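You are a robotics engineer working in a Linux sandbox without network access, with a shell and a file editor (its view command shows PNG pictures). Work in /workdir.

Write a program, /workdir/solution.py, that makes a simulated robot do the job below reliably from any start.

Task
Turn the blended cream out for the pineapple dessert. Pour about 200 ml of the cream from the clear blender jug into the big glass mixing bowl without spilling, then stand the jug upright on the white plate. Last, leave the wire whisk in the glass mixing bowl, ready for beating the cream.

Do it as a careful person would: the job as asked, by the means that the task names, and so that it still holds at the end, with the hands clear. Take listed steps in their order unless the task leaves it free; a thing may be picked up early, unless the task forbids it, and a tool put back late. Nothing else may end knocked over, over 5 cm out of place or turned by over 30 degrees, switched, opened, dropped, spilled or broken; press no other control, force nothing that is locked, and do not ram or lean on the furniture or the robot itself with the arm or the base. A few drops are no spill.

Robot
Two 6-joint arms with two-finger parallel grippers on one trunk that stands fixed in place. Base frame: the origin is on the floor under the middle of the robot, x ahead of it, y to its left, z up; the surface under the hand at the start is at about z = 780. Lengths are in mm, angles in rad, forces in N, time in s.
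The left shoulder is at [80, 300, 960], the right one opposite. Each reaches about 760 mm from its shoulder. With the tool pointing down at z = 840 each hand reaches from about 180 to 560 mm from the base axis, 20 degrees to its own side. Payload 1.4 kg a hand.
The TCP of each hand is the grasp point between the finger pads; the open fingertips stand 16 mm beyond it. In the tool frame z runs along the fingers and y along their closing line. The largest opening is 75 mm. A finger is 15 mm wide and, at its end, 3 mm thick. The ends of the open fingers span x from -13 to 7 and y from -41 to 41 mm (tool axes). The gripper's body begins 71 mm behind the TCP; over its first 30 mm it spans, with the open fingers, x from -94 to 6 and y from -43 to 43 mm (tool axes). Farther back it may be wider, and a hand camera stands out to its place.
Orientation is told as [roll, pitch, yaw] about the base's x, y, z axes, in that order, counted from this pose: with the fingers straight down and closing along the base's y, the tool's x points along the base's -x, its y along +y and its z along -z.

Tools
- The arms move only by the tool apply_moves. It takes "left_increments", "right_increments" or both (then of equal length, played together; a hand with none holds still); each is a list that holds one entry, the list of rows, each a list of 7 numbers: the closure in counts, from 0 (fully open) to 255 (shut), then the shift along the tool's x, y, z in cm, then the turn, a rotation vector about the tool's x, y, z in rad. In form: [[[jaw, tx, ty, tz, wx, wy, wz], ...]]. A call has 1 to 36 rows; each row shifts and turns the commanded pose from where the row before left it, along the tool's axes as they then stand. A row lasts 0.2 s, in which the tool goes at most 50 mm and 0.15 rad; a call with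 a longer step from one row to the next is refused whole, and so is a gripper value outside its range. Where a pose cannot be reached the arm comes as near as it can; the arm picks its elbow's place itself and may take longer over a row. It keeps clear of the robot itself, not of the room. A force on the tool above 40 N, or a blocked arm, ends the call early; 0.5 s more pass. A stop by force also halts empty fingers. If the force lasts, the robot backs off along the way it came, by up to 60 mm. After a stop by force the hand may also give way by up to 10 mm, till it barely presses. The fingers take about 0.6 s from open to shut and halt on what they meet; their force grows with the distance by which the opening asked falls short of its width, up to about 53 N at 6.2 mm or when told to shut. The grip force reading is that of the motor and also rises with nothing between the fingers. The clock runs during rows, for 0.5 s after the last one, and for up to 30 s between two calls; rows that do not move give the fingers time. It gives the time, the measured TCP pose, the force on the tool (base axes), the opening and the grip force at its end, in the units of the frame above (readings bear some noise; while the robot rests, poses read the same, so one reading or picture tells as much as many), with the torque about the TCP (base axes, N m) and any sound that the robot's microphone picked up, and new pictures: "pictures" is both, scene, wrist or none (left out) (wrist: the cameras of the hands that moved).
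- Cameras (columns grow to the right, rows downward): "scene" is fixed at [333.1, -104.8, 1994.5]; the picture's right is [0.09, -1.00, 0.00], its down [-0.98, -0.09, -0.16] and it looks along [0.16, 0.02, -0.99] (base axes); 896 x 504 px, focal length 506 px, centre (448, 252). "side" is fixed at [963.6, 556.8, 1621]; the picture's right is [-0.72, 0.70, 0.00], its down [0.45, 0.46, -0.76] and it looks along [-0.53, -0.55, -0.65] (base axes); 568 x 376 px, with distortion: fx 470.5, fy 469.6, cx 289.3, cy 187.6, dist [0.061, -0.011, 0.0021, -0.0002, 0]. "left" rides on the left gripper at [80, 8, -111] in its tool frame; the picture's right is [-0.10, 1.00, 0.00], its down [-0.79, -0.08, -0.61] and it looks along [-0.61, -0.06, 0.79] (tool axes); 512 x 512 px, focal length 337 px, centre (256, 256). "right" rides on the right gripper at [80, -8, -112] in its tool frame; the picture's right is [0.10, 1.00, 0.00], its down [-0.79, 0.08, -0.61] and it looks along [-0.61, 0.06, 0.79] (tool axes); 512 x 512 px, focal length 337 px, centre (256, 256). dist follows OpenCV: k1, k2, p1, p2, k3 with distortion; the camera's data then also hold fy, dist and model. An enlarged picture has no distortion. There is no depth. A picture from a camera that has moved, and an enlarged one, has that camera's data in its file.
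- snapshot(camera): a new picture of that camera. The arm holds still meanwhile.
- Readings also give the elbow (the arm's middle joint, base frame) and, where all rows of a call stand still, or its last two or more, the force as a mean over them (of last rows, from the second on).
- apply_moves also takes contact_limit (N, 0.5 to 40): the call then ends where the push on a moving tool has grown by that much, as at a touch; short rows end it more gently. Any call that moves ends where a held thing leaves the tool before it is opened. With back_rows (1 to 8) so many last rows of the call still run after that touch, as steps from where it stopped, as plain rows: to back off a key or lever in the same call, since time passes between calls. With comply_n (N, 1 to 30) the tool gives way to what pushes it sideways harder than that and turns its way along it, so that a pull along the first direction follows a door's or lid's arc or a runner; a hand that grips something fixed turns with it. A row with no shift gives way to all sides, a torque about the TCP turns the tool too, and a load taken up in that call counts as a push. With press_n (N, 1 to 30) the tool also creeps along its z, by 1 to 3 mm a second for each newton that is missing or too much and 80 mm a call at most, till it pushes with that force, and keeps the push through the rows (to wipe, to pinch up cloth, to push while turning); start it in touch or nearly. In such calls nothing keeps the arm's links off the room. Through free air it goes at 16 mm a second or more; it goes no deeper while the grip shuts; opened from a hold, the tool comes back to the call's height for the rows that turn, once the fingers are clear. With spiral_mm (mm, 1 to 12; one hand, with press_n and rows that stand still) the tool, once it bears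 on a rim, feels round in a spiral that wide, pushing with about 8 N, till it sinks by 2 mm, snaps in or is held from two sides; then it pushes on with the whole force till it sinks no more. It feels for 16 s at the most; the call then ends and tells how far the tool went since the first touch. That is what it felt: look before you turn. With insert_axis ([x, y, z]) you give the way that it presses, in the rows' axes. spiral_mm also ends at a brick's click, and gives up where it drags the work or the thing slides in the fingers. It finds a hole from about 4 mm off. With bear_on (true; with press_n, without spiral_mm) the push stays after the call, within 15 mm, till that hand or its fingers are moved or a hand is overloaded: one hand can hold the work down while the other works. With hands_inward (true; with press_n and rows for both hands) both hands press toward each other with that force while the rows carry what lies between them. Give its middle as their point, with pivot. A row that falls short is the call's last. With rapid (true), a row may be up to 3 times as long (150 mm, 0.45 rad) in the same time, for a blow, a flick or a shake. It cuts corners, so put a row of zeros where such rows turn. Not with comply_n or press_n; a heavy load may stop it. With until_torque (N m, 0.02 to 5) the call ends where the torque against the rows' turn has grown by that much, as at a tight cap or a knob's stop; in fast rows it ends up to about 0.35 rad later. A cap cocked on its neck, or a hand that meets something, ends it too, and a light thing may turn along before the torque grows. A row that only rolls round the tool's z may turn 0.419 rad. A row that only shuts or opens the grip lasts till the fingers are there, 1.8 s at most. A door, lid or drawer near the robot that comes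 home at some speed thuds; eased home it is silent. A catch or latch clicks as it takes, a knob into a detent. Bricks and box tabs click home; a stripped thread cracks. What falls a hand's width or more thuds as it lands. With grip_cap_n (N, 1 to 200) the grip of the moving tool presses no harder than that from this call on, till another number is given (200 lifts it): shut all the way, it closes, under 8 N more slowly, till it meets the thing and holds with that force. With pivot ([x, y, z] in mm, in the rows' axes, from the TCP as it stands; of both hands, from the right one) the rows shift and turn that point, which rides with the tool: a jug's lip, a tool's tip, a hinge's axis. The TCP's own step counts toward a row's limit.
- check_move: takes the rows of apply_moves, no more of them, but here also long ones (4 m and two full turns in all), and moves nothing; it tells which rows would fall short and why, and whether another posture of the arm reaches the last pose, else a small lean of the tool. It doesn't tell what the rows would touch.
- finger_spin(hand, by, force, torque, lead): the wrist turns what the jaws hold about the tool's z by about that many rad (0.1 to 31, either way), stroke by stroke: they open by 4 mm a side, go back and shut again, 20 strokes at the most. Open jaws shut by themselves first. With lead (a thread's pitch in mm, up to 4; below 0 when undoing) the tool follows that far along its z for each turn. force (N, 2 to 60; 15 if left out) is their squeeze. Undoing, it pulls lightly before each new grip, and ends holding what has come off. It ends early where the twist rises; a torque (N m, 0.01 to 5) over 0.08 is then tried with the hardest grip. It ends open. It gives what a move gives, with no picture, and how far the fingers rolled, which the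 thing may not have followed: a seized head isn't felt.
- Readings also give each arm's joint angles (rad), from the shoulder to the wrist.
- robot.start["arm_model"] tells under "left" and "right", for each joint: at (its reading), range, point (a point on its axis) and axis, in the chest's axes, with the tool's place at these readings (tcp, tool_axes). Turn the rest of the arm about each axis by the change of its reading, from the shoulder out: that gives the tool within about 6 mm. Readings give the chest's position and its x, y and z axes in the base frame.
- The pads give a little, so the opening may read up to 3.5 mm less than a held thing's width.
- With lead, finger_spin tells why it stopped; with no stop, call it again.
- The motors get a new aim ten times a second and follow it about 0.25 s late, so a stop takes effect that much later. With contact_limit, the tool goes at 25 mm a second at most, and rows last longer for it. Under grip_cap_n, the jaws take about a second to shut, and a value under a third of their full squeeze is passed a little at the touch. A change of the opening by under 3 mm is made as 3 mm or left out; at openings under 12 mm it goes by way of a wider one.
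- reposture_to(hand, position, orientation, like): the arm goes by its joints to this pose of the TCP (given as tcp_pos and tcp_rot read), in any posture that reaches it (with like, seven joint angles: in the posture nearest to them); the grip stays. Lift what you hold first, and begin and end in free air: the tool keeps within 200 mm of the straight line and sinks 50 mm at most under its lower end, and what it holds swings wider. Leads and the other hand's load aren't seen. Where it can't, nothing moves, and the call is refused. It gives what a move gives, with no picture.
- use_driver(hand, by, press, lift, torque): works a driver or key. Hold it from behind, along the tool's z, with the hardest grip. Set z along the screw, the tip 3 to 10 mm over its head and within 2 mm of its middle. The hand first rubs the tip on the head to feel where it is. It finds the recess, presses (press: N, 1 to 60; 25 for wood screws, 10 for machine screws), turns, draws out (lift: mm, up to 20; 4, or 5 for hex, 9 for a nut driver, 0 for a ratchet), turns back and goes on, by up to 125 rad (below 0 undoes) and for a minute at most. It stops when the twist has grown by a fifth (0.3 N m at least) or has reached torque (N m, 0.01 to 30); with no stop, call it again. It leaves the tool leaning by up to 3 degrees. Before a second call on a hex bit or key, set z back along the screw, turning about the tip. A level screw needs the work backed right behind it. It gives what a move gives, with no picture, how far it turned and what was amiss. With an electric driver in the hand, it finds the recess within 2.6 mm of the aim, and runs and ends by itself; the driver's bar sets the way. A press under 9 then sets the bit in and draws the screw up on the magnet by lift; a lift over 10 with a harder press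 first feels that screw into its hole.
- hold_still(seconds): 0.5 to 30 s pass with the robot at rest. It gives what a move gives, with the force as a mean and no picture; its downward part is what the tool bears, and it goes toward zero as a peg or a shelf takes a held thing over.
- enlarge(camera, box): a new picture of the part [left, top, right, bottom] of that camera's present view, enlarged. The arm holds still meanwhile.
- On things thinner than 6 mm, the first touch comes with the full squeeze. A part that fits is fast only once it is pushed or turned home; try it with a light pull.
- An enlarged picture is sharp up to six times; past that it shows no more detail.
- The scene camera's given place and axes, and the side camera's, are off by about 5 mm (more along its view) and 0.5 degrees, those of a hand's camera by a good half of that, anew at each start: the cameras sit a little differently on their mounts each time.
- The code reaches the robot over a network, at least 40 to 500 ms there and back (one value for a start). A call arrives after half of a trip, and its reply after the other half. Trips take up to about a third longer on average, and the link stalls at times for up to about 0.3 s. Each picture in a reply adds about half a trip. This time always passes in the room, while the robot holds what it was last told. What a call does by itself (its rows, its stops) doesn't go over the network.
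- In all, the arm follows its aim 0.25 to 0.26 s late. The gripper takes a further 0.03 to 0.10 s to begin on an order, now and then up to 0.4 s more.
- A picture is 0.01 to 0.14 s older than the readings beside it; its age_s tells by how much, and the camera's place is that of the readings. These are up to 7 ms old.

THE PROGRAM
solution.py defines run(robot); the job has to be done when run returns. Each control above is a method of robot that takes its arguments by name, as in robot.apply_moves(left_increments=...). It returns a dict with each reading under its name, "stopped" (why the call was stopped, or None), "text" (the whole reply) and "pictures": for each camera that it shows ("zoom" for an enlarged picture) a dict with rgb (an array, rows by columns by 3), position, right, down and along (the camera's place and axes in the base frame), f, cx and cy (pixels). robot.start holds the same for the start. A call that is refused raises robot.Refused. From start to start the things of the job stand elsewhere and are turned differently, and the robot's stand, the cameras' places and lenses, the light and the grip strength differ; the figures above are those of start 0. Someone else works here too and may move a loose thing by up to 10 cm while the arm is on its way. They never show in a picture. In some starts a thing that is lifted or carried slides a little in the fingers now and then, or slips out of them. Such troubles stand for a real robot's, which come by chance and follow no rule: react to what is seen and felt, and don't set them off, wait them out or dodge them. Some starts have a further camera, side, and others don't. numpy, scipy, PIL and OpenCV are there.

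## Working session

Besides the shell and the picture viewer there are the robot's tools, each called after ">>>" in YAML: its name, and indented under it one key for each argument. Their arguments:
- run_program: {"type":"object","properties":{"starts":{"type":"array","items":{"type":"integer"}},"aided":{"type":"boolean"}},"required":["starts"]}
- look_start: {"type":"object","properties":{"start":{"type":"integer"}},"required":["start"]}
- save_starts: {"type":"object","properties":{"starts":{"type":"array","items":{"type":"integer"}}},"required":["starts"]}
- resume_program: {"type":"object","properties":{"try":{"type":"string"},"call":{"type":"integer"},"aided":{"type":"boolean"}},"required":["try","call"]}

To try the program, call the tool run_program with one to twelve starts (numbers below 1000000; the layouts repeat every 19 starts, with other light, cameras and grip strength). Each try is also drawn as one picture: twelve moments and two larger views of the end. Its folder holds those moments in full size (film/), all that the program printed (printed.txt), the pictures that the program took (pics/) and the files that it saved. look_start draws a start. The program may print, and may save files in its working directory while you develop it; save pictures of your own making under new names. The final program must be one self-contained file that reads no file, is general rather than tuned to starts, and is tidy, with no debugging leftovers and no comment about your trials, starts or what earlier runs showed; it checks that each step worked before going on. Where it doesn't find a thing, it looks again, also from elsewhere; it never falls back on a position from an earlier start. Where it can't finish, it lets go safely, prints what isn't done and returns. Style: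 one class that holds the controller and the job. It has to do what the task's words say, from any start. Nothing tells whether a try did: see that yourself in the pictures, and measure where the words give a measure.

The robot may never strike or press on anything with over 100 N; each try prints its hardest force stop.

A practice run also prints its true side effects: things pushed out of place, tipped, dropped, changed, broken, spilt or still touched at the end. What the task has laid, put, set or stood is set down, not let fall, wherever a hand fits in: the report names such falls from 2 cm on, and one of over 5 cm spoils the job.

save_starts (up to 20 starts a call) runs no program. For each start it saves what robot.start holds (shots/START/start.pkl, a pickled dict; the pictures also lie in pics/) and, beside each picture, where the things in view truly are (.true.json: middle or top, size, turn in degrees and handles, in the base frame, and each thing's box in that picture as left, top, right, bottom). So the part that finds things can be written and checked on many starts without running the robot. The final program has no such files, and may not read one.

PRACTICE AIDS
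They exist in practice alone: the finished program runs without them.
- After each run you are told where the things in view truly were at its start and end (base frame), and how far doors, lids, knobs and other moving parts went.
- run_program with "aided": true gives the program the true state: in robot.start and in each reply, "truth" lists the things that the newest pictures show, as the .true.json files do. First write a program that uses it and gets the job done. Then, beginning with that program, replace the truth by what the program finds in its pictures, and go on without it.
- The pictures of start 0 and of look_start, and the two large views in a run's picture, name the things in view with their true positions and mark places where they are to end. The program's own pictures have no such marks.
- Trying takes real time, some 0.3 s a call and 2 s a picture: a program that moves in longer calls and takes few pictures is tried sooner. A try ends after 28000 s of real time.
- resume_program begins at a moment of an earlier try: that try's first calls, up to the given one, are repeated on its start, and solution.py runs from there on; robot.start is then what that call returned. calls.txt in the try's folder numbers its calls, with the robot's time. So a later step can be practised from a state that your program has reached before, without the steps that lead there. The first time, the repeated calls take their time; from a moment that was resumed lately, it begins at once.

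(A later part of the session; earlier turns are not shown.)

View /tmp/m0.png

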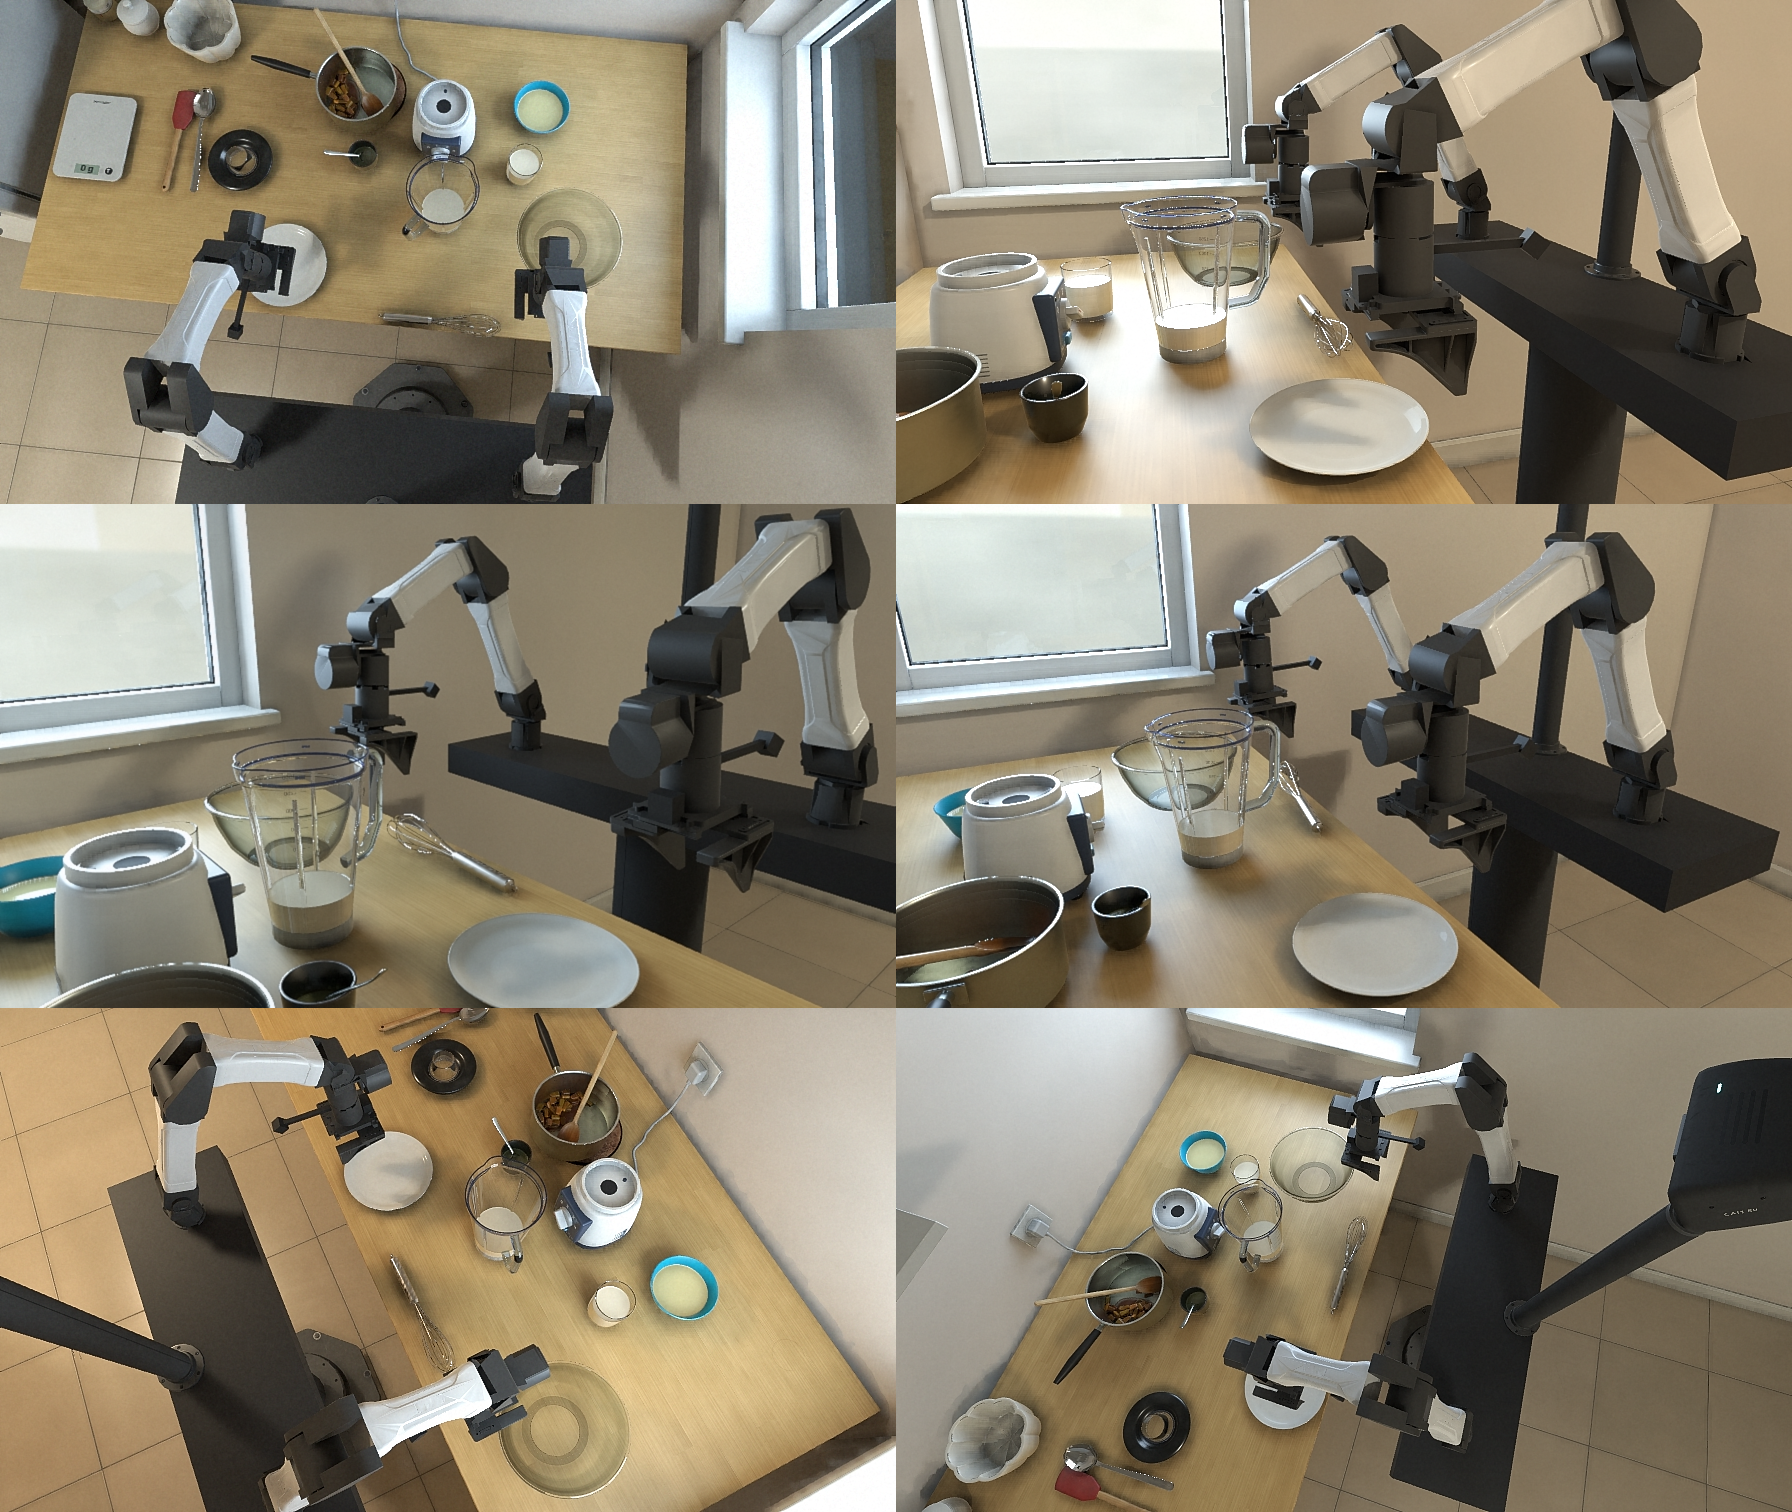

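View /tmp/m6.png

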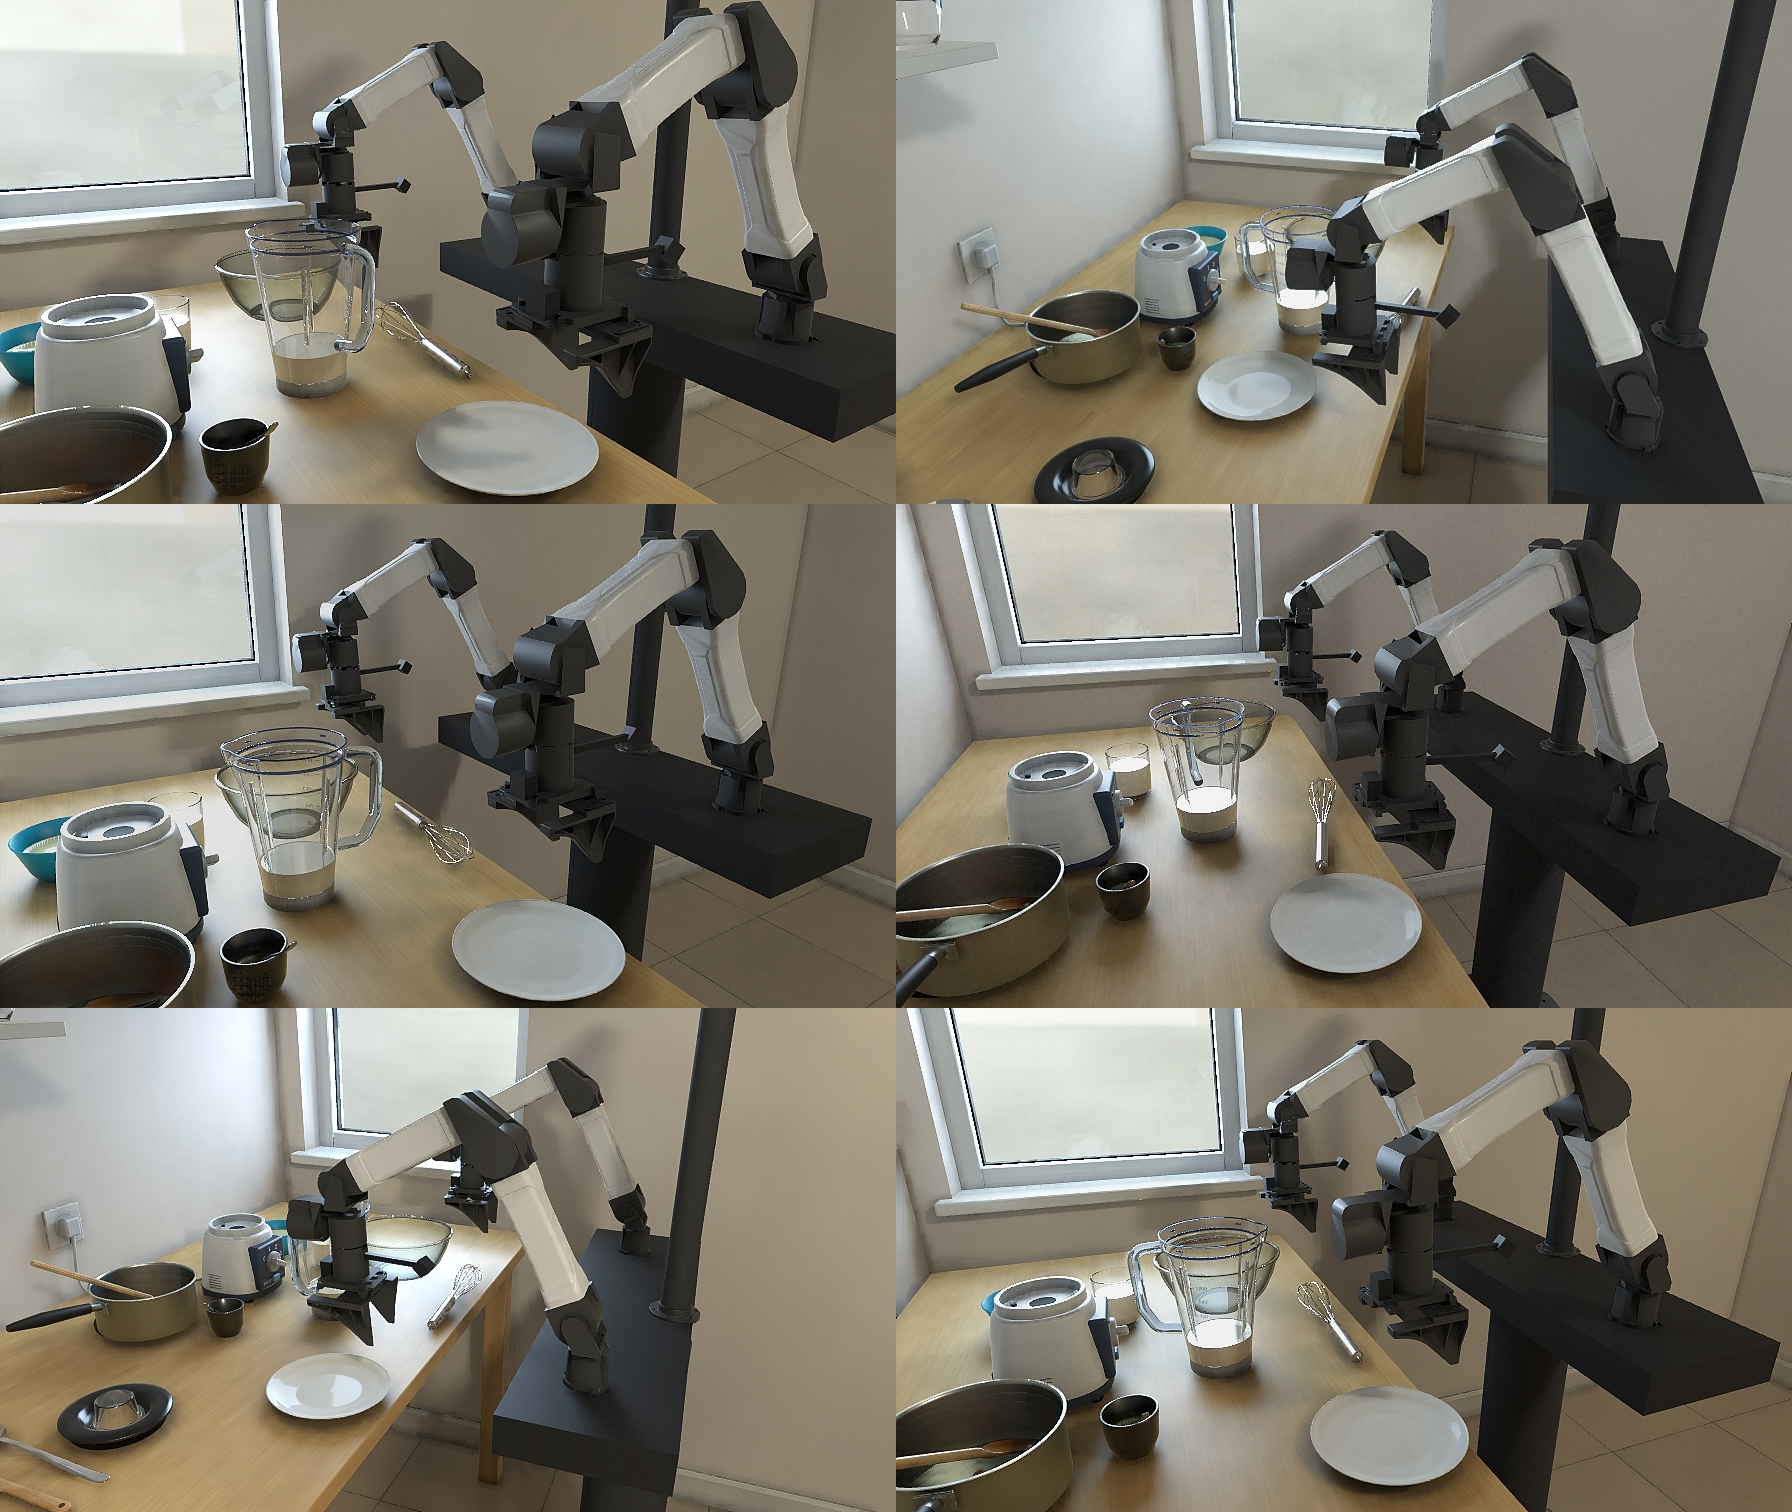

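View /tmp/m12.png

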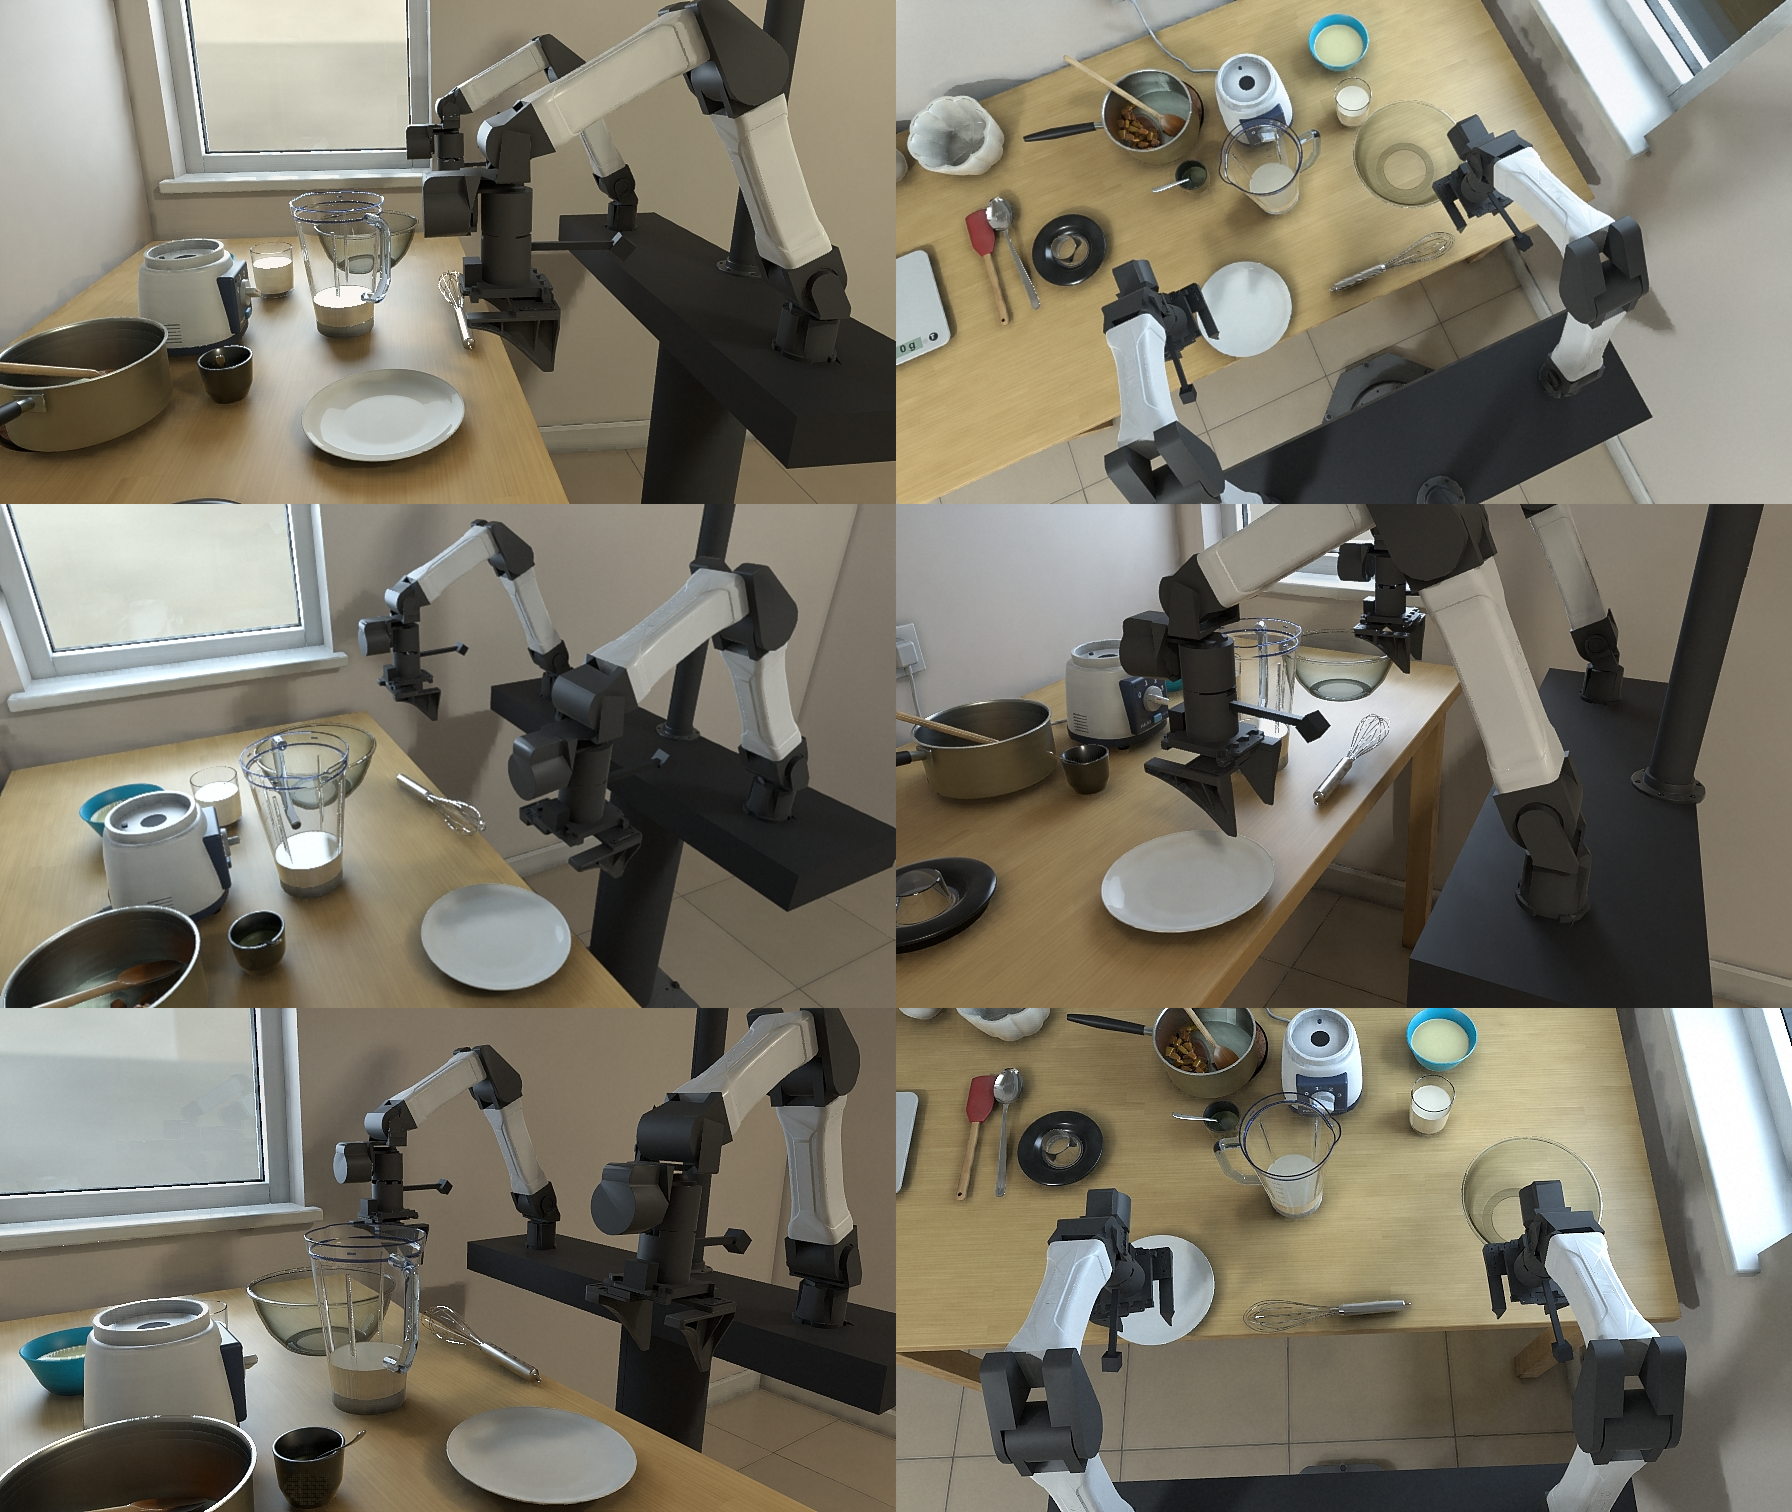

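```bash
cd /workdir; python3 -c "
from PIL import Image
import pickle
W=Image.new('RGB',(568*4,376*5))
for i in range(19):
    im=Image.open(f'/workdir/shots/{i}/pics/000_side.png')
    s=pickle.load(open(f'shots/{i}/start.pkl','rb'))['pictures']['side']
    print(i,im.size,s['position'],s['along'],s['f'],s.get('dist'))
    W.paste(im.resize((568,376)),((i%4)*568,(i//4)*376))
W.resize((1800,1490)).save(f'/tmp/side.png')
"
cat > solution.py <<'EOF'
import numpy as np, pickle
def run(robot):
    s=robot.start
    print(s.keys())
    print(s.get('truth'))
    print([m for m in dir(robot) if not m.startswith('_')])
    tr={t['name']:t for t in (s['truth']['things'] if isinstance(s['truth'],dict) else s['truth'])}
    for cam in ('scene','side'):
        p=s['pictures'][cam]
        for n,rad in (('blender jug',150),('glass mixing bowl',140),('whisk',160)):
            c=np.array(tr[n]['centre'])-p['position']
            z=c@p['along']; u=p['cx']+p['f']*(c@p['right'])/z; v=p['cy']+p['f']*(c@p['down'])/z
            h=p['f']*rad/z
            try:
                r=robot.enlarge(camera=cam,box=[int(u-h),int(v-h),int(u+h),int(v+h)])
                print(r['text'][:300]); print({k:(v if k!='rgb' else v.shape) for k,v in r['pictures']['zoom'].items()})
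            except robot.Refused as e: print('refused',e)
    r=robot.check_move(left_increments=[[[0,0,0,-15,0,0,0],[0,0,0,0,0,-1.57,0],[0,0,0,50,0,0,0]]])
    print(r)
    r=robot.apply_moves(left_increments=[[[0,0,0,-4,0,0,0]]*4],pictures='none')
    print(r)
    r=robot.hold_still(seconds=1)
    print(r)
EOF
```

```text
0 (568, 376) [ 963.6  556.8 1621. ] [-0.5318 -0.5481 -0.6456] 470.5 [ 0.061  -0.011   0.0021 -0.0002  0.    ]
1 (568, 376) [ 431.3 -254.2 1940.9] [ 0.037   0.1799 -0.983 ] 360.6 [ 0.061  -0.011   0.0021 -0.0002  0.    ]
2 (568, 376) [ 608.3  118.8 1872.6] [-0.1488 -0.1908 -0.9703] 451.6 [ 0.061  -0.011   0.0021 -0.0002  0.    ]
3 (568, 376) [ 777.7   75.5 2269.8] [-0.2433 -0.0937 -0.9654] 498.2 [ 0.061  -0.011   0.0021 -0.0002  0.    ]
4 (568, 376) [ 835.1 -232.2 2276.4] [-0.269   0.1048 -0.9574] 498.2 [ 0.061  -0.011   0.0021 -0.0002  0.    ]
5 (568, 376) [ 708.3 -197.  1897. ] [-0.2283  0.1178 -0.9664] 383.7 [ 0.061  -0.011   0.0021 -0.0002  0.    ]
6 (568, 376) [ 248.6 -158.5 1955.6] [ 0.1847  0.0472 -0.9817] 498.2 [ 0.061  -0.011   0.0021 -0.0002  0.    ]
7 (568, 376) [ 191.4  -40.3 1880.8] [ 0.2812  0.0282 -0.9592] 495.4 [ 0.061  -0.011   0.0021 -0.0002  0.    ]
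8 (568, 376) [ 652.6  364.4 1863.8] [-0.1411 -0.332  -0.9326] 371.9 [ 0.061  -0.011   0.0021 -0.0002  0.    ]
9 (568, 376) [ 485.2 -264.9 1941.6] [ 0.0139  0.2295 -0.9732] 332.5 [ 0.061  -0.011   0.0021 -0.0002  0.    ]
10 (568, 376) [ 395.   305.4 1907.7] [ 0.0053 -0.2312 -0.9729] 350.0 [ 0.061  -0.011   0.0021 -0.0002  0.    ]
11 (568, 376) [ 666.1  136.6 2252.2] [-0.1492 -0.0735 -0.9861] 498.2 [ 0.061  -0.011   0.0021 -0.0002  0.    ]
12 (568, 376) [ 587.5 -375.3 1905. ] [-0.0849  0.2892 -0.9535] 309.2 [ 0.061  -0.011   0.0021 -0.0002  0.    ]
13 (568, 376) [ 950.4  342.8 1639.7] [-0.5661 -0.4253 -0.7062] 498.2 [ 0.061  -0.011   0.0021 -0.0002  0.    ]
14 (568, 376) [ 291.9 -399.2 2165.2] [ 0.2156  0.3465 -0.9129] 498.2 [ 0.061  -0.011   0.0021 -0.0002  0.    ]
15 (568, 376) [ 638.5  297.8 1937.5] [-0.151  -0.3055 -0.9401] 380.7 [ 0.061  -0.011   0.0021 -0.0002  0.    ]
16 (568, 376) [ 125.9 -110.2 1843.8] [ 0.3684  0.1299 -0.9206] 498.2 [ 0.061  -0.011   0.0021 -0.0002  0.    ]
17 (568, 376) [ 785.9 -222.  1941. ] [-0.2763  0.1421 -0.9505] 329.2 [ 0.061  -0.011   0.0021 -0.0002  0.    ]
18 (568, 376) [ 287.7  433.6 2226.1] [ 0.0916 -0.2952 -0.951 ] 453.7 [ 0.061  -0.011   0.0021 -0.0002  0.    ]
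```

View /tmp/side.png

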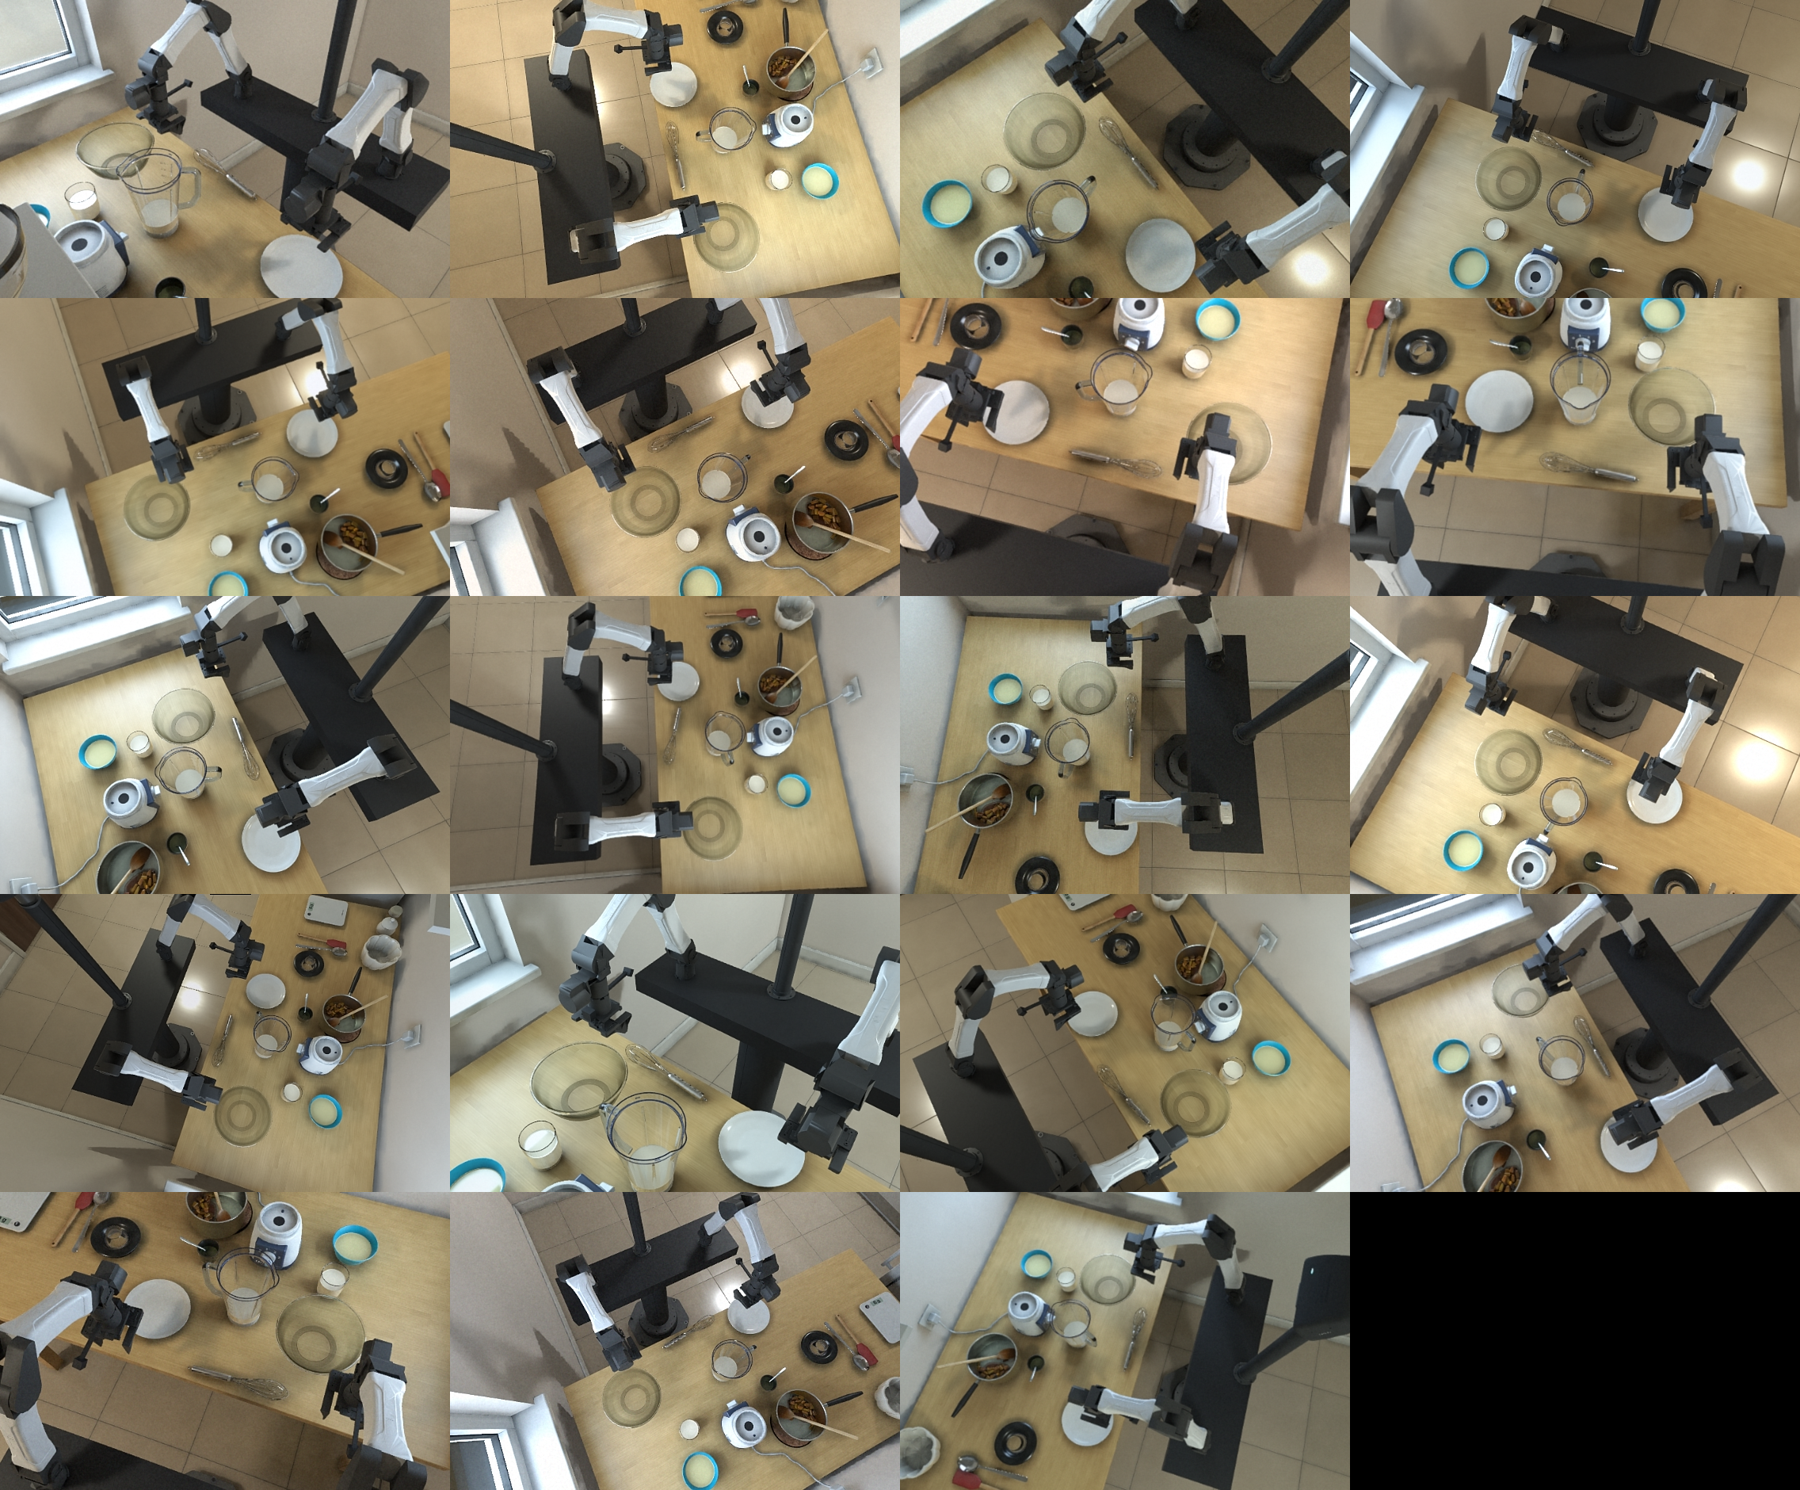

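>>> run_program:
  starts: [1]
  aided: true

```text
start 1: the program ran to its end; ended at 4 s after 9 calls; force stops 0; side effects: none; picture: runs/002_start1/film.png
truly, at the start (base frame, mm): blender jug middle [624.0, -42.0, 891.0], turned -5.0 degrees; glass mixing bowl middle [563.0, -398.0, 830.0], turned -176.0 degrees; side plate middle [494.0, 236.0, 790.0], turned -89.0 degrees; whisk middle [446.0, -65.0, 807.0], turned 89.0 degrees; filler cap middle [765.0, 450.0, 801.0], turned -70.0 degrees; blender lid middle [765.0, 450.0, 792.0], turned -70.0 degrees; drinking glass middle [808.0, -240.0, 826.0], turned -90.0 degrees; teaspoon middle [792.0, 174.0, 834.0], turned -75.0 degrees; small black cup middle [798.0, 145.0, 808.0], turned -90.0 degrees
truly, at the end (base frame, mm): blender jug middle [624.0, -42.0, 891.0], turned -5.0 degrees; glass mixing bowl middle [563.0, -398.0, 830.0], turned -176.0 degrees; side plate middle [494.0, 236.0, 790.0], turned -89.0 degrees; whisk middle [446.0, -65.0, 807.0], turned 89.0 degrees; drinking glass middle [808.0, -240.0, 826.0], turned -90.0 degrees
, 'pictures': {}}
{'stopped': None, 'text': 'time: 4.0\nleft_tcp_pos: [396.0, 299.7, 1010.9]\nleft_tcp_rot: [0.007, -0.016, -0.012]\nleft_contact_force: [-1.9, 0.5, -1.1]\nleft_mean force: [-2.34, -0.14, -2.1]\nleft_torque: [-0.01, -0.1, -0.02]\nleft_finger_gap: 74.9\nleft_grasp_force: 0.1\nleft_joint angles: [0.005, 0.426, 0.0, 1.178, 1.52, 1.578, -0.007]\nleft_elbow: [189.1, 299.1, 1200.1]\nright_tcp_pos: [397.4, -302.9, 884.4]\nright_tcp_rot: [-0.007, 0.0, 0.0]\nright_contact_force: [-0.3, 0.0, -0.1]\nright_mean force: [-0.03, -0.17, -0.07]\nright_torque: [0.04, 0.03, 0.0]\nright_finger_gap: 74.9\nright_grasp_force: 0.0\nright_joint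 angles: [-0.005, 0.468, 0.0, 1.628, 1.045, 1.578, -0.003]\nright_elbow: [199.0, -301.1, 1196.0]\nchest position: [-0.2, 0.1, 960.0]\nchest axes: [[1.0, 0.0, 0.0], [0.0, 1.0, 0.0], [0.0, 0.0, 1.0]]', 'time': 4.0, 'left_tcp_pos': [396.0, 299.7, 1010.9], 'left_tcp_rot': [0.007, -0.016, -0.012], 'left_contact_force': [-1.9, 0.5, -1.1], 'left_mean force': [-2.34, -0.14, -2.1], 'left_torque': [-0.01, -0.1, -0.02], 'left_finger_gap': 74.9, 'left_grasp_force': 0.1, 'left_joint angles': [0.005, 0.426, 0.0, 1.178, 1.52, 1.578, -0.007], 'left_elbow': [189.1, 299.1, 1200.1], 'right_tcp_pos': [397.4, -302.9, 884.4], 'right_tcp_rot': [-0.007, 0.0, 0.0], 'right_contact_force': [-0.3, 0.0, -0.1], 'right_mean force': [-0.03, -0.17, -0.07], 'right_torque': [0.04, 0.03, 0.0], 'right_finger_gap': 74.9, 'right_grasp_force': 0.0, 'right_joint angles': [-0.005, 0.468, 0.0, 1.628, 1.045, 1.578, -0.003], 'right_elbow': [199.0, -301.1, 1196.0], 'chest position': [-0.2, 0.1, 960.0], 'chest axes': [[1.0, 0.0, 0.0], [0.0, 1.0, 0.0], [0.0, 0.0, 1.0]], 'truth': [{'name': 'blender jug', 'centre': [624.0, -42.0, 891.0], 'size': [207.0, 150.0, 221.0], 'yaw': -5.0, 'tilt': 0, 'foot_top_z': [780.0, 1001.0], 'handles': [[533.0, -34.0, 935.0]]}, {'name': 'glass mixing bowl', 'centre': [563.0, -398.0, 830.0], 'size': [230.0, 230.0, 101.0], 'yaw': -176.0, 'tilt': 0, 'foot_top_z': [780.0, 881.0]}, {'name': 'side plate', 'centre': [494.0, 236.0, 790.0], 'size': [200.0, 197.0, 20.0], 'yaw': -89.0, 'tilt': 0, 'foot_top_z': [780.0, 800.0]}, {'name': 'whisk', 'centre': [446.0, -65.0, 807.0], 'size': [289.0, 56.0, 53.0], 'yaw': 89.0, 'tilt': 0, 'foot_top_z': [780.0, 833.0], 'handles': [[447.0, -145.0, 794.0]]}, {'name': 'drinking glass', 'centre': [808.0, -240.0, 826.0], 'size': [79.0, 79.0, 92.0], 'yaw': -90.0, 'tilt':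 0, 'foot_top_z': [780.0, 872.0]}], 'pictures': {}}
```

```bash
cd /workdir; ls -R runs/002_start1 | head -50; cut -c1-1500 runs/002_start1/printed.txt | head -70; cat runs/002_start1/calls.txt
```

```text
runs/002_start1:
calls.txt
film
film.png
pics
printed.txt
solution.py

runs/002_start1/film:
00_0s.png
01_0s.png
02_0s.png
03_0s.png
04_0s.png
05_0s.png
06_4s.png
07_4s.png
08_4s.png
09_4s.png
10_4s.png
11_4s.png

runs/002_start1/pics:
000_left.json
000_left.png
000_right.json
000_right.png
000_scene.json
000_scene.png
000_side.json
000_side.png
001_zoom.json
001_zoom.png
002_zoom.json
002_zoom.png
003_zoom.json
003_zoom.png
004_zoom.json
004_zoom.png
005_zoom.json
005_zoom.png
006_zoom.json
006_zoom.png
dict_keys(['stopped', 'text', 'time', 'left_tcp_pos', 'left_tcp_rot', 'left_contact_force', 'left_torque', 'left_finger_gap', 'left_grasp_force', 'left_joint angles', 'left_elbow', 'right_tcp_pos', 'right_tcp_rot', 'right_contact_force', 'right_torque', 'right_finger_gap', 'right_grasp_force', 'right_joint angles', 'right_elbow', 'chest position', 'chest axes', 'truth', 'pictures', 'arm_model'])
[{'name': 'blender jug', 'centre': [624.0, -42.0, 891.0], 'size': [207.0, 150.0, 221.0], 'yaw': -5.0, 'tilt': 0, 'foot_top_z': [780.0, 1001.0], 'handles': [[533.0, -34.0, 935.0]]}, {'name': 'glass mixing bowl', 'centre': [563.0, -398.0, 830.0], 'size': [230.0, 230.0, 101.0], 'yaw': -176.0, 'tilt': 0, 'foot_top_z': [780.0, 881.0]}, {'name': 'side plate', 'centre': [494.0, 236.0, 790.0], 'size': [200.0, 197.0, 20.0], 'yaw': -89.0, 'tilt': 0, 'foot_top_z': [780.0, 800.0]}, {'name': 'whisk', 'centre': [446.0, -65.0, 807.0], 'size': [289.0, 56.0, 53.0], 'yaw': 89.0, 'tilt': 0, 'foot_top_z': [780.0, 833.0], 'handles': [[447.0, -145.0, 794.0]]}, {'name': 'filler cap', 'centre': [765.0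, 450.0, 801.0], 'size': [74.0, 74.0, 41.0], 'yaw': -70.0, 'tilt': 0, 'foot_top_z': [781.0, 822.0]}, {'name': 'blender lid', 'centre': [765.0, 450.0, 792.0], 'size': [158.0, 154.0, 24.0], 'yaw': -70.0, 'tilt': 0, 'foot_top_z': [780.0, 803.0]}, {'name': 'drinking glass', 'centre': [808.0, -240.0, 826.0], 'size': [79.0, 79.0, 92.0], 'yaw': -90.0, 'tilt': 0, 'foot_top_z': [780.0, 872.0]}, {'name': 'teaspoon', 'centre': [792.0, 174.0, 834.0], 'size': [140.0, 29.0, 14.0], 'yaw': -75.0, 'tilt': 45, 'foot_top_z': [778.0, 889.0], 'handles': [[788.0, 187.0, 847.0]]}, {'name': 'small black cup', 'centre': [798.0, 145.0, 808.0], 'size': [69.0, 69.0, 56.0], 'yaw': -90.0, 'tilt': 0, 'foot_top_z': [780.0, 836.0]}]
['Refused', 'start']
2.45 times; it has an f, cx and cy of its own
{'position': array([ 651.5,  824.7, 1154.2]), 'right': array([-0.9606,  0.278 ,  0.    ]), 'down': array([ 0.0711,  0.2457, -0.9667]), 'along': array([-0.2687, -0.9286, -0.2558]), 'f': 1480.0, 'cx': 810.1, 'cy': 185.9, 'age_s': 0.067, 'rgb': (504, 896, 3)}
3.71 times; it has an f, cx and cy of its own
{'position': array([ 651.5,  824.7, 1154.2]), 'right': array([-0.9606,  0.278 ,  0.    ]), 'down': array([ 0.0711,  0.2457, -0.9667]), 'along': array([-0.2687, -0.9286, -0.2558]), 'f': 2241.7, 'cx': 909.4, 'cy': 240.9, 'age_s': 0.046, 'rgb': (504, 896, 3)}
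2.53 times; it has an f, cx and cy of its own
{'position': array([ 651.5,  824.7, 1154.2]), 'right': array([-0.9606,  0.278 ,  0.    ]), 'down': array([ 0.0711,  0.2457, -0.9667]), 'along': array([-0.2687, -0.9286, -0.2558]), 'f': 1532.0, 'cx': 527.8, 'cy': 91.2, 'age_s': 0.072, 'rgb': (504, 896, 3)}
3.72 times; it has an f, cx and cy of its own
{'position': array([ 431.3, -254.2, 1940.9]), 'right': array([ 0.9794, -0.2017,  0.    ]), 'down': array([-0.1983, -0.9628, -0.1837]), 'along': array([ 0.037 ,  0.1799, -0.983 ]), 'f': 1342.0, 'cx': 105.4, 'cy': 251.9, 'age_s': 0.043, 'rgb': (377, 568, 3)}
4.02 times; it has an f, cx and cy of its own
{'position': array([ 431.3, -254.2, 1940.9]), 'right': array([ 0.9794, -0.2017,  0.    ]), 'down': array([-0.1983, -0.9628, -0.1837]), 'along': array([ 0.037 ,  0.1799, -0.983 ]), 'f': 1449.7, 'cx': 73.5, 'cy': -233.5, 'age_s': 0.106, 'rgb': (377, 568, 3)}
3.73 times; it has an f, cx and cy of its own
{'position': array([ 431.3, -254.2, 1940.9]), 'right': array([ 0.9794, -0.2017,  0.    ]), 'down': array([-0.1983, -0.9628, -0.1837]), 'along': array([ 0.037 ,  0.1799, -0.983 ]), 'f': 1344.1, 'cx': 312.9, 'cy': 162.6, 'age_s': 0.045, 'rgb': (377, 568, 3)}
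{'stopped': None, 'text': 'left hand would fall short: row 1, 3 (row 1: joint 4 at its end (1 is at the shoulder); short by 24.0 mm and 0.0 rad; no clear posture reaches the last pose from here)', 'left hand would fall short': 'row 1, 3 (row 1: joint 4 at its end (1 is at the shoulder); short by 24.0 mm and 0.0 rad; no clear posture reaches the last pose from here)', 'truth': [{'name': 'blender jug', 'centre': [624.0, -42.0, 891.0], 'size': [207.0, 150.0, 221.0], 'yaw': -5.0, 'tilt': 0, 'foot_top_z': [780.0, 1001.0], 'handles': [[533.0, -34.0, 935.0]]}, {'name': 'glass mixing bowl', 'centre': [563.0, -398.0, 830.0], 'size': [230.0, 230.0, 101.0], 'yaw': -176.0, 'tilt': 0, 'foot_top_z': [780.0, 881.0]}, {'name': 'side plate', 'centre': [494.0, 236.0, 790.0], 'size': [200.0, 197.0, 20.0], 'yaw': -89.0, 'tilt': 0, 'foot_top_z': [780.0, 800.0]}, {'name': 'whisk', 'centre': [446.0, -65.0, 807.0], 'size': [289.0, 56.0, 53.0], 'yaw': 89.0, 'tilt': 0, 'foot_top_z': [780.0, 833.0], 'handles': [[447.0, -145.0, 794.0]]}, {'name': 'filler cap', 'centre': [765.0, 450.0, 801.0], 'size': [74.0, 74.0, 41.0], 'yaw': -70.0, 'tilt': 0, 'foot_top_z': [781.0, 822.0]}, {'name': 'blender lid', 'centre': [765.0, 450.0, 792.0], 'size': [158.0, 154.0, 24.0], 'yaw': -70.0, 'tilt': 0, 'foot_top_z': [780.0, 803.0]}, {'name': 'drinking glass', 'centre': [808.0, -240.0, 826.0], 'size': [79.0, 79.0, 92.0], 'yaw': -90.0, 'tilt': 0, 'foot_top_z': [780.0, 872.0]}, {'name': 'teaspoon', 'centre': [792.0, 174.0, 
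{'stopped': None, 'text': "time: 2.5\nleft_tcp_pos: [395.9, 299.7, 1010.8]\nleft_tcp_rot: [0.007, -0.016, -0.012]\nleft_contact_force: [-3.4, 0.6, -2.4]\nleft_torque: [0.03, -0.06, 0.01]\nleft_finger_gap: 74.9\nleft_grasp_force: 0.0\nleft_joint angles: [0.005, 0.426, 0.0, 1.18, 1.52, 1.578, -0.007]\nleft_elbow: [189.1, 299.1, 1200.1]\nleft hand out of reach, approached as far as the arm can: row 4 (row 4: joint 4 at its end (1 is at the shoulder); short by 36.0 mm and 0.0 rad)\nright_tcp_pos: [397.4, -302.9, 884.4]\nright_tcp_rot: [-0.007, 0.0, 0.0]\nright_contact_force: [0.9, -0.6, 0.2]\nright_torque: [0.03, 0.02, 0.0]\nright_finger_gap: 74.9\nright_grasp_force: 0.0\nright_joint angles: [-0.005, 0.468, 0.0, 1.628, 1.045, 1.578, -0.003]\nright_elbow: [199.0, -301.1, 1196.0]\nleft joints allow a turn about the tool's z of: [2.094, -2.094]\nchest position: [-0.2, 0.1, 960.0]\nchest axes: [[1.0, 0.0, 0.0], [0.0, 1.0, 0.0], [0.0, 0.0, 1.0]]", 'time': 2.5, 'left_tcp_pos': [395.9, 299.7, 1010.8], 'left_tcp_rot': [0.007, -0.016, -0.012], 'left_contact_force': [-3.4, 0.6, -2.4], 'left_torque': [0.03, -0.06, 0.01], 'left_finger_gap': 74.9, 'left_grasp_force': 0.0, 'left_joint angles': [0.005, 0.426, 0.0, 1.18, 1.52, 1.578, -0.007], 'left_elbow': [189.1, 299.1, 1200.1], 'left hand out of reach, approached as far as the arm can': 'row 4 (row 4: joint 4 at its end (1 is at the shoulder); short by 36.0 mm and 0.0 rad)', 'right_tcp_pos': [397.4, -302.9, 884.4], 'right_tcp_rot': [-0.007, 0.
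{'stopped': None, 'text': 'time: 4.0\nleft_tcp_pos: [396.0, 299.7, 1010.9]\nleft_tcp_rot: [0.007, -0.016, -0.012]\nleft_contact_force: [-1.9, 0.5, -1.1]\nleft_mean force: [-2.34, -0.14, -2.1]\nleft_torque: [-0.01, -0.1, -0.02]\nleft_finger_gap: 74.9\nleft_grasp_force: 0.1\nleft_joint angles: [0.005, 0.426, 0.0, 1.178, 1.52, 1.578, -0.007]\nleft_elbow: [189.1, 299.1, 1200.1]\nright_tcp_pos: [397.4, -302.9, 884.4]\nright_tcp_rot: [-0.007, 0.0, 0.0]\nright_contact_force: [-0.3, 0.0, -0.1]\nright_mean force: [-0.03, -0.17, -0.07]\nright_torque: [0.04, 0.03, 0.0]\nright_finger_gap: 74.9\nright_grasp_force: 0.0\nright_joint angles: [-0.005, 0.468, 0.0, 1.628, 1.045, 1.578, -0.003]\nright_elbow: [199.0, -301.1, 1196.0]\nchest position: [-0.2, 0.1, 960.0]\nchest axes: [[1.0, 0.0, 0.0], [0.0, 1.0, 0.0], [0.0, 0.0, 1.0]]', 'time': 4.0, 'left_tcp_pos': [396.0, 299.7, 1010.9], 'left_tcp_rot': [0.007, -0.016, -0.012], 'left_contact_force': [-1.9, 0.5, -1.1], 'left_mean force': [-2.34, -0.14, -2.1], 'left_torque': [-0.01, -0.1, -0.02], 'left_finger_gap': 74.9, 'left_grasp_force': 0.1, 'left_joint angles': [0.005, 0.426, 0.0, 1.178, 1.52, 1.578, -0.007], 'left_elbow': [189.1, 299.1, 1200.1], 'right_tcp_pos': [397.4, -302.9, 884.4], 'right_tcp_rot': [-0.007, 0.0, 0.0], 'right_contact_force': [-0.3, 0.0, -0.1], 'right_mean force': [-0.03, -0.17, -0.07], 'right_torque': [0.04, 0.03, 0.0], 'right_finger_gap': 74.9, 'right_grasp_force': 0.0, 'right_joint angles': [-0.005, 0.468, 0.0, 1.628, 1.04
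1 0.1 s enlarge
2 0.3 s enlarge
3 0.4 s enlarge
4 0.6 s enlarge
5 0.7 s enlarge
6 0.9 s enlarge
7 1.0 s check_move
8 2.5 s apply_moves
9 4.0 s hold_still
```

```bash
cd /workdir; python3 -c "
from PIL import Image
W=Image.new('RGB',(896*2,504*2))
for j,n in enumerate(['001','002','003']):
    W.paste(Image.open(f'runs/002_start1/pics/{n}_zoom.png'),((j%2)*896,(j//2)*504))
W.paste(Image.open('runs/002_start1/pics/004_zoom.png'),(896,504))
W.save('/tmp/a.png')"
```

```text
(no output)
```

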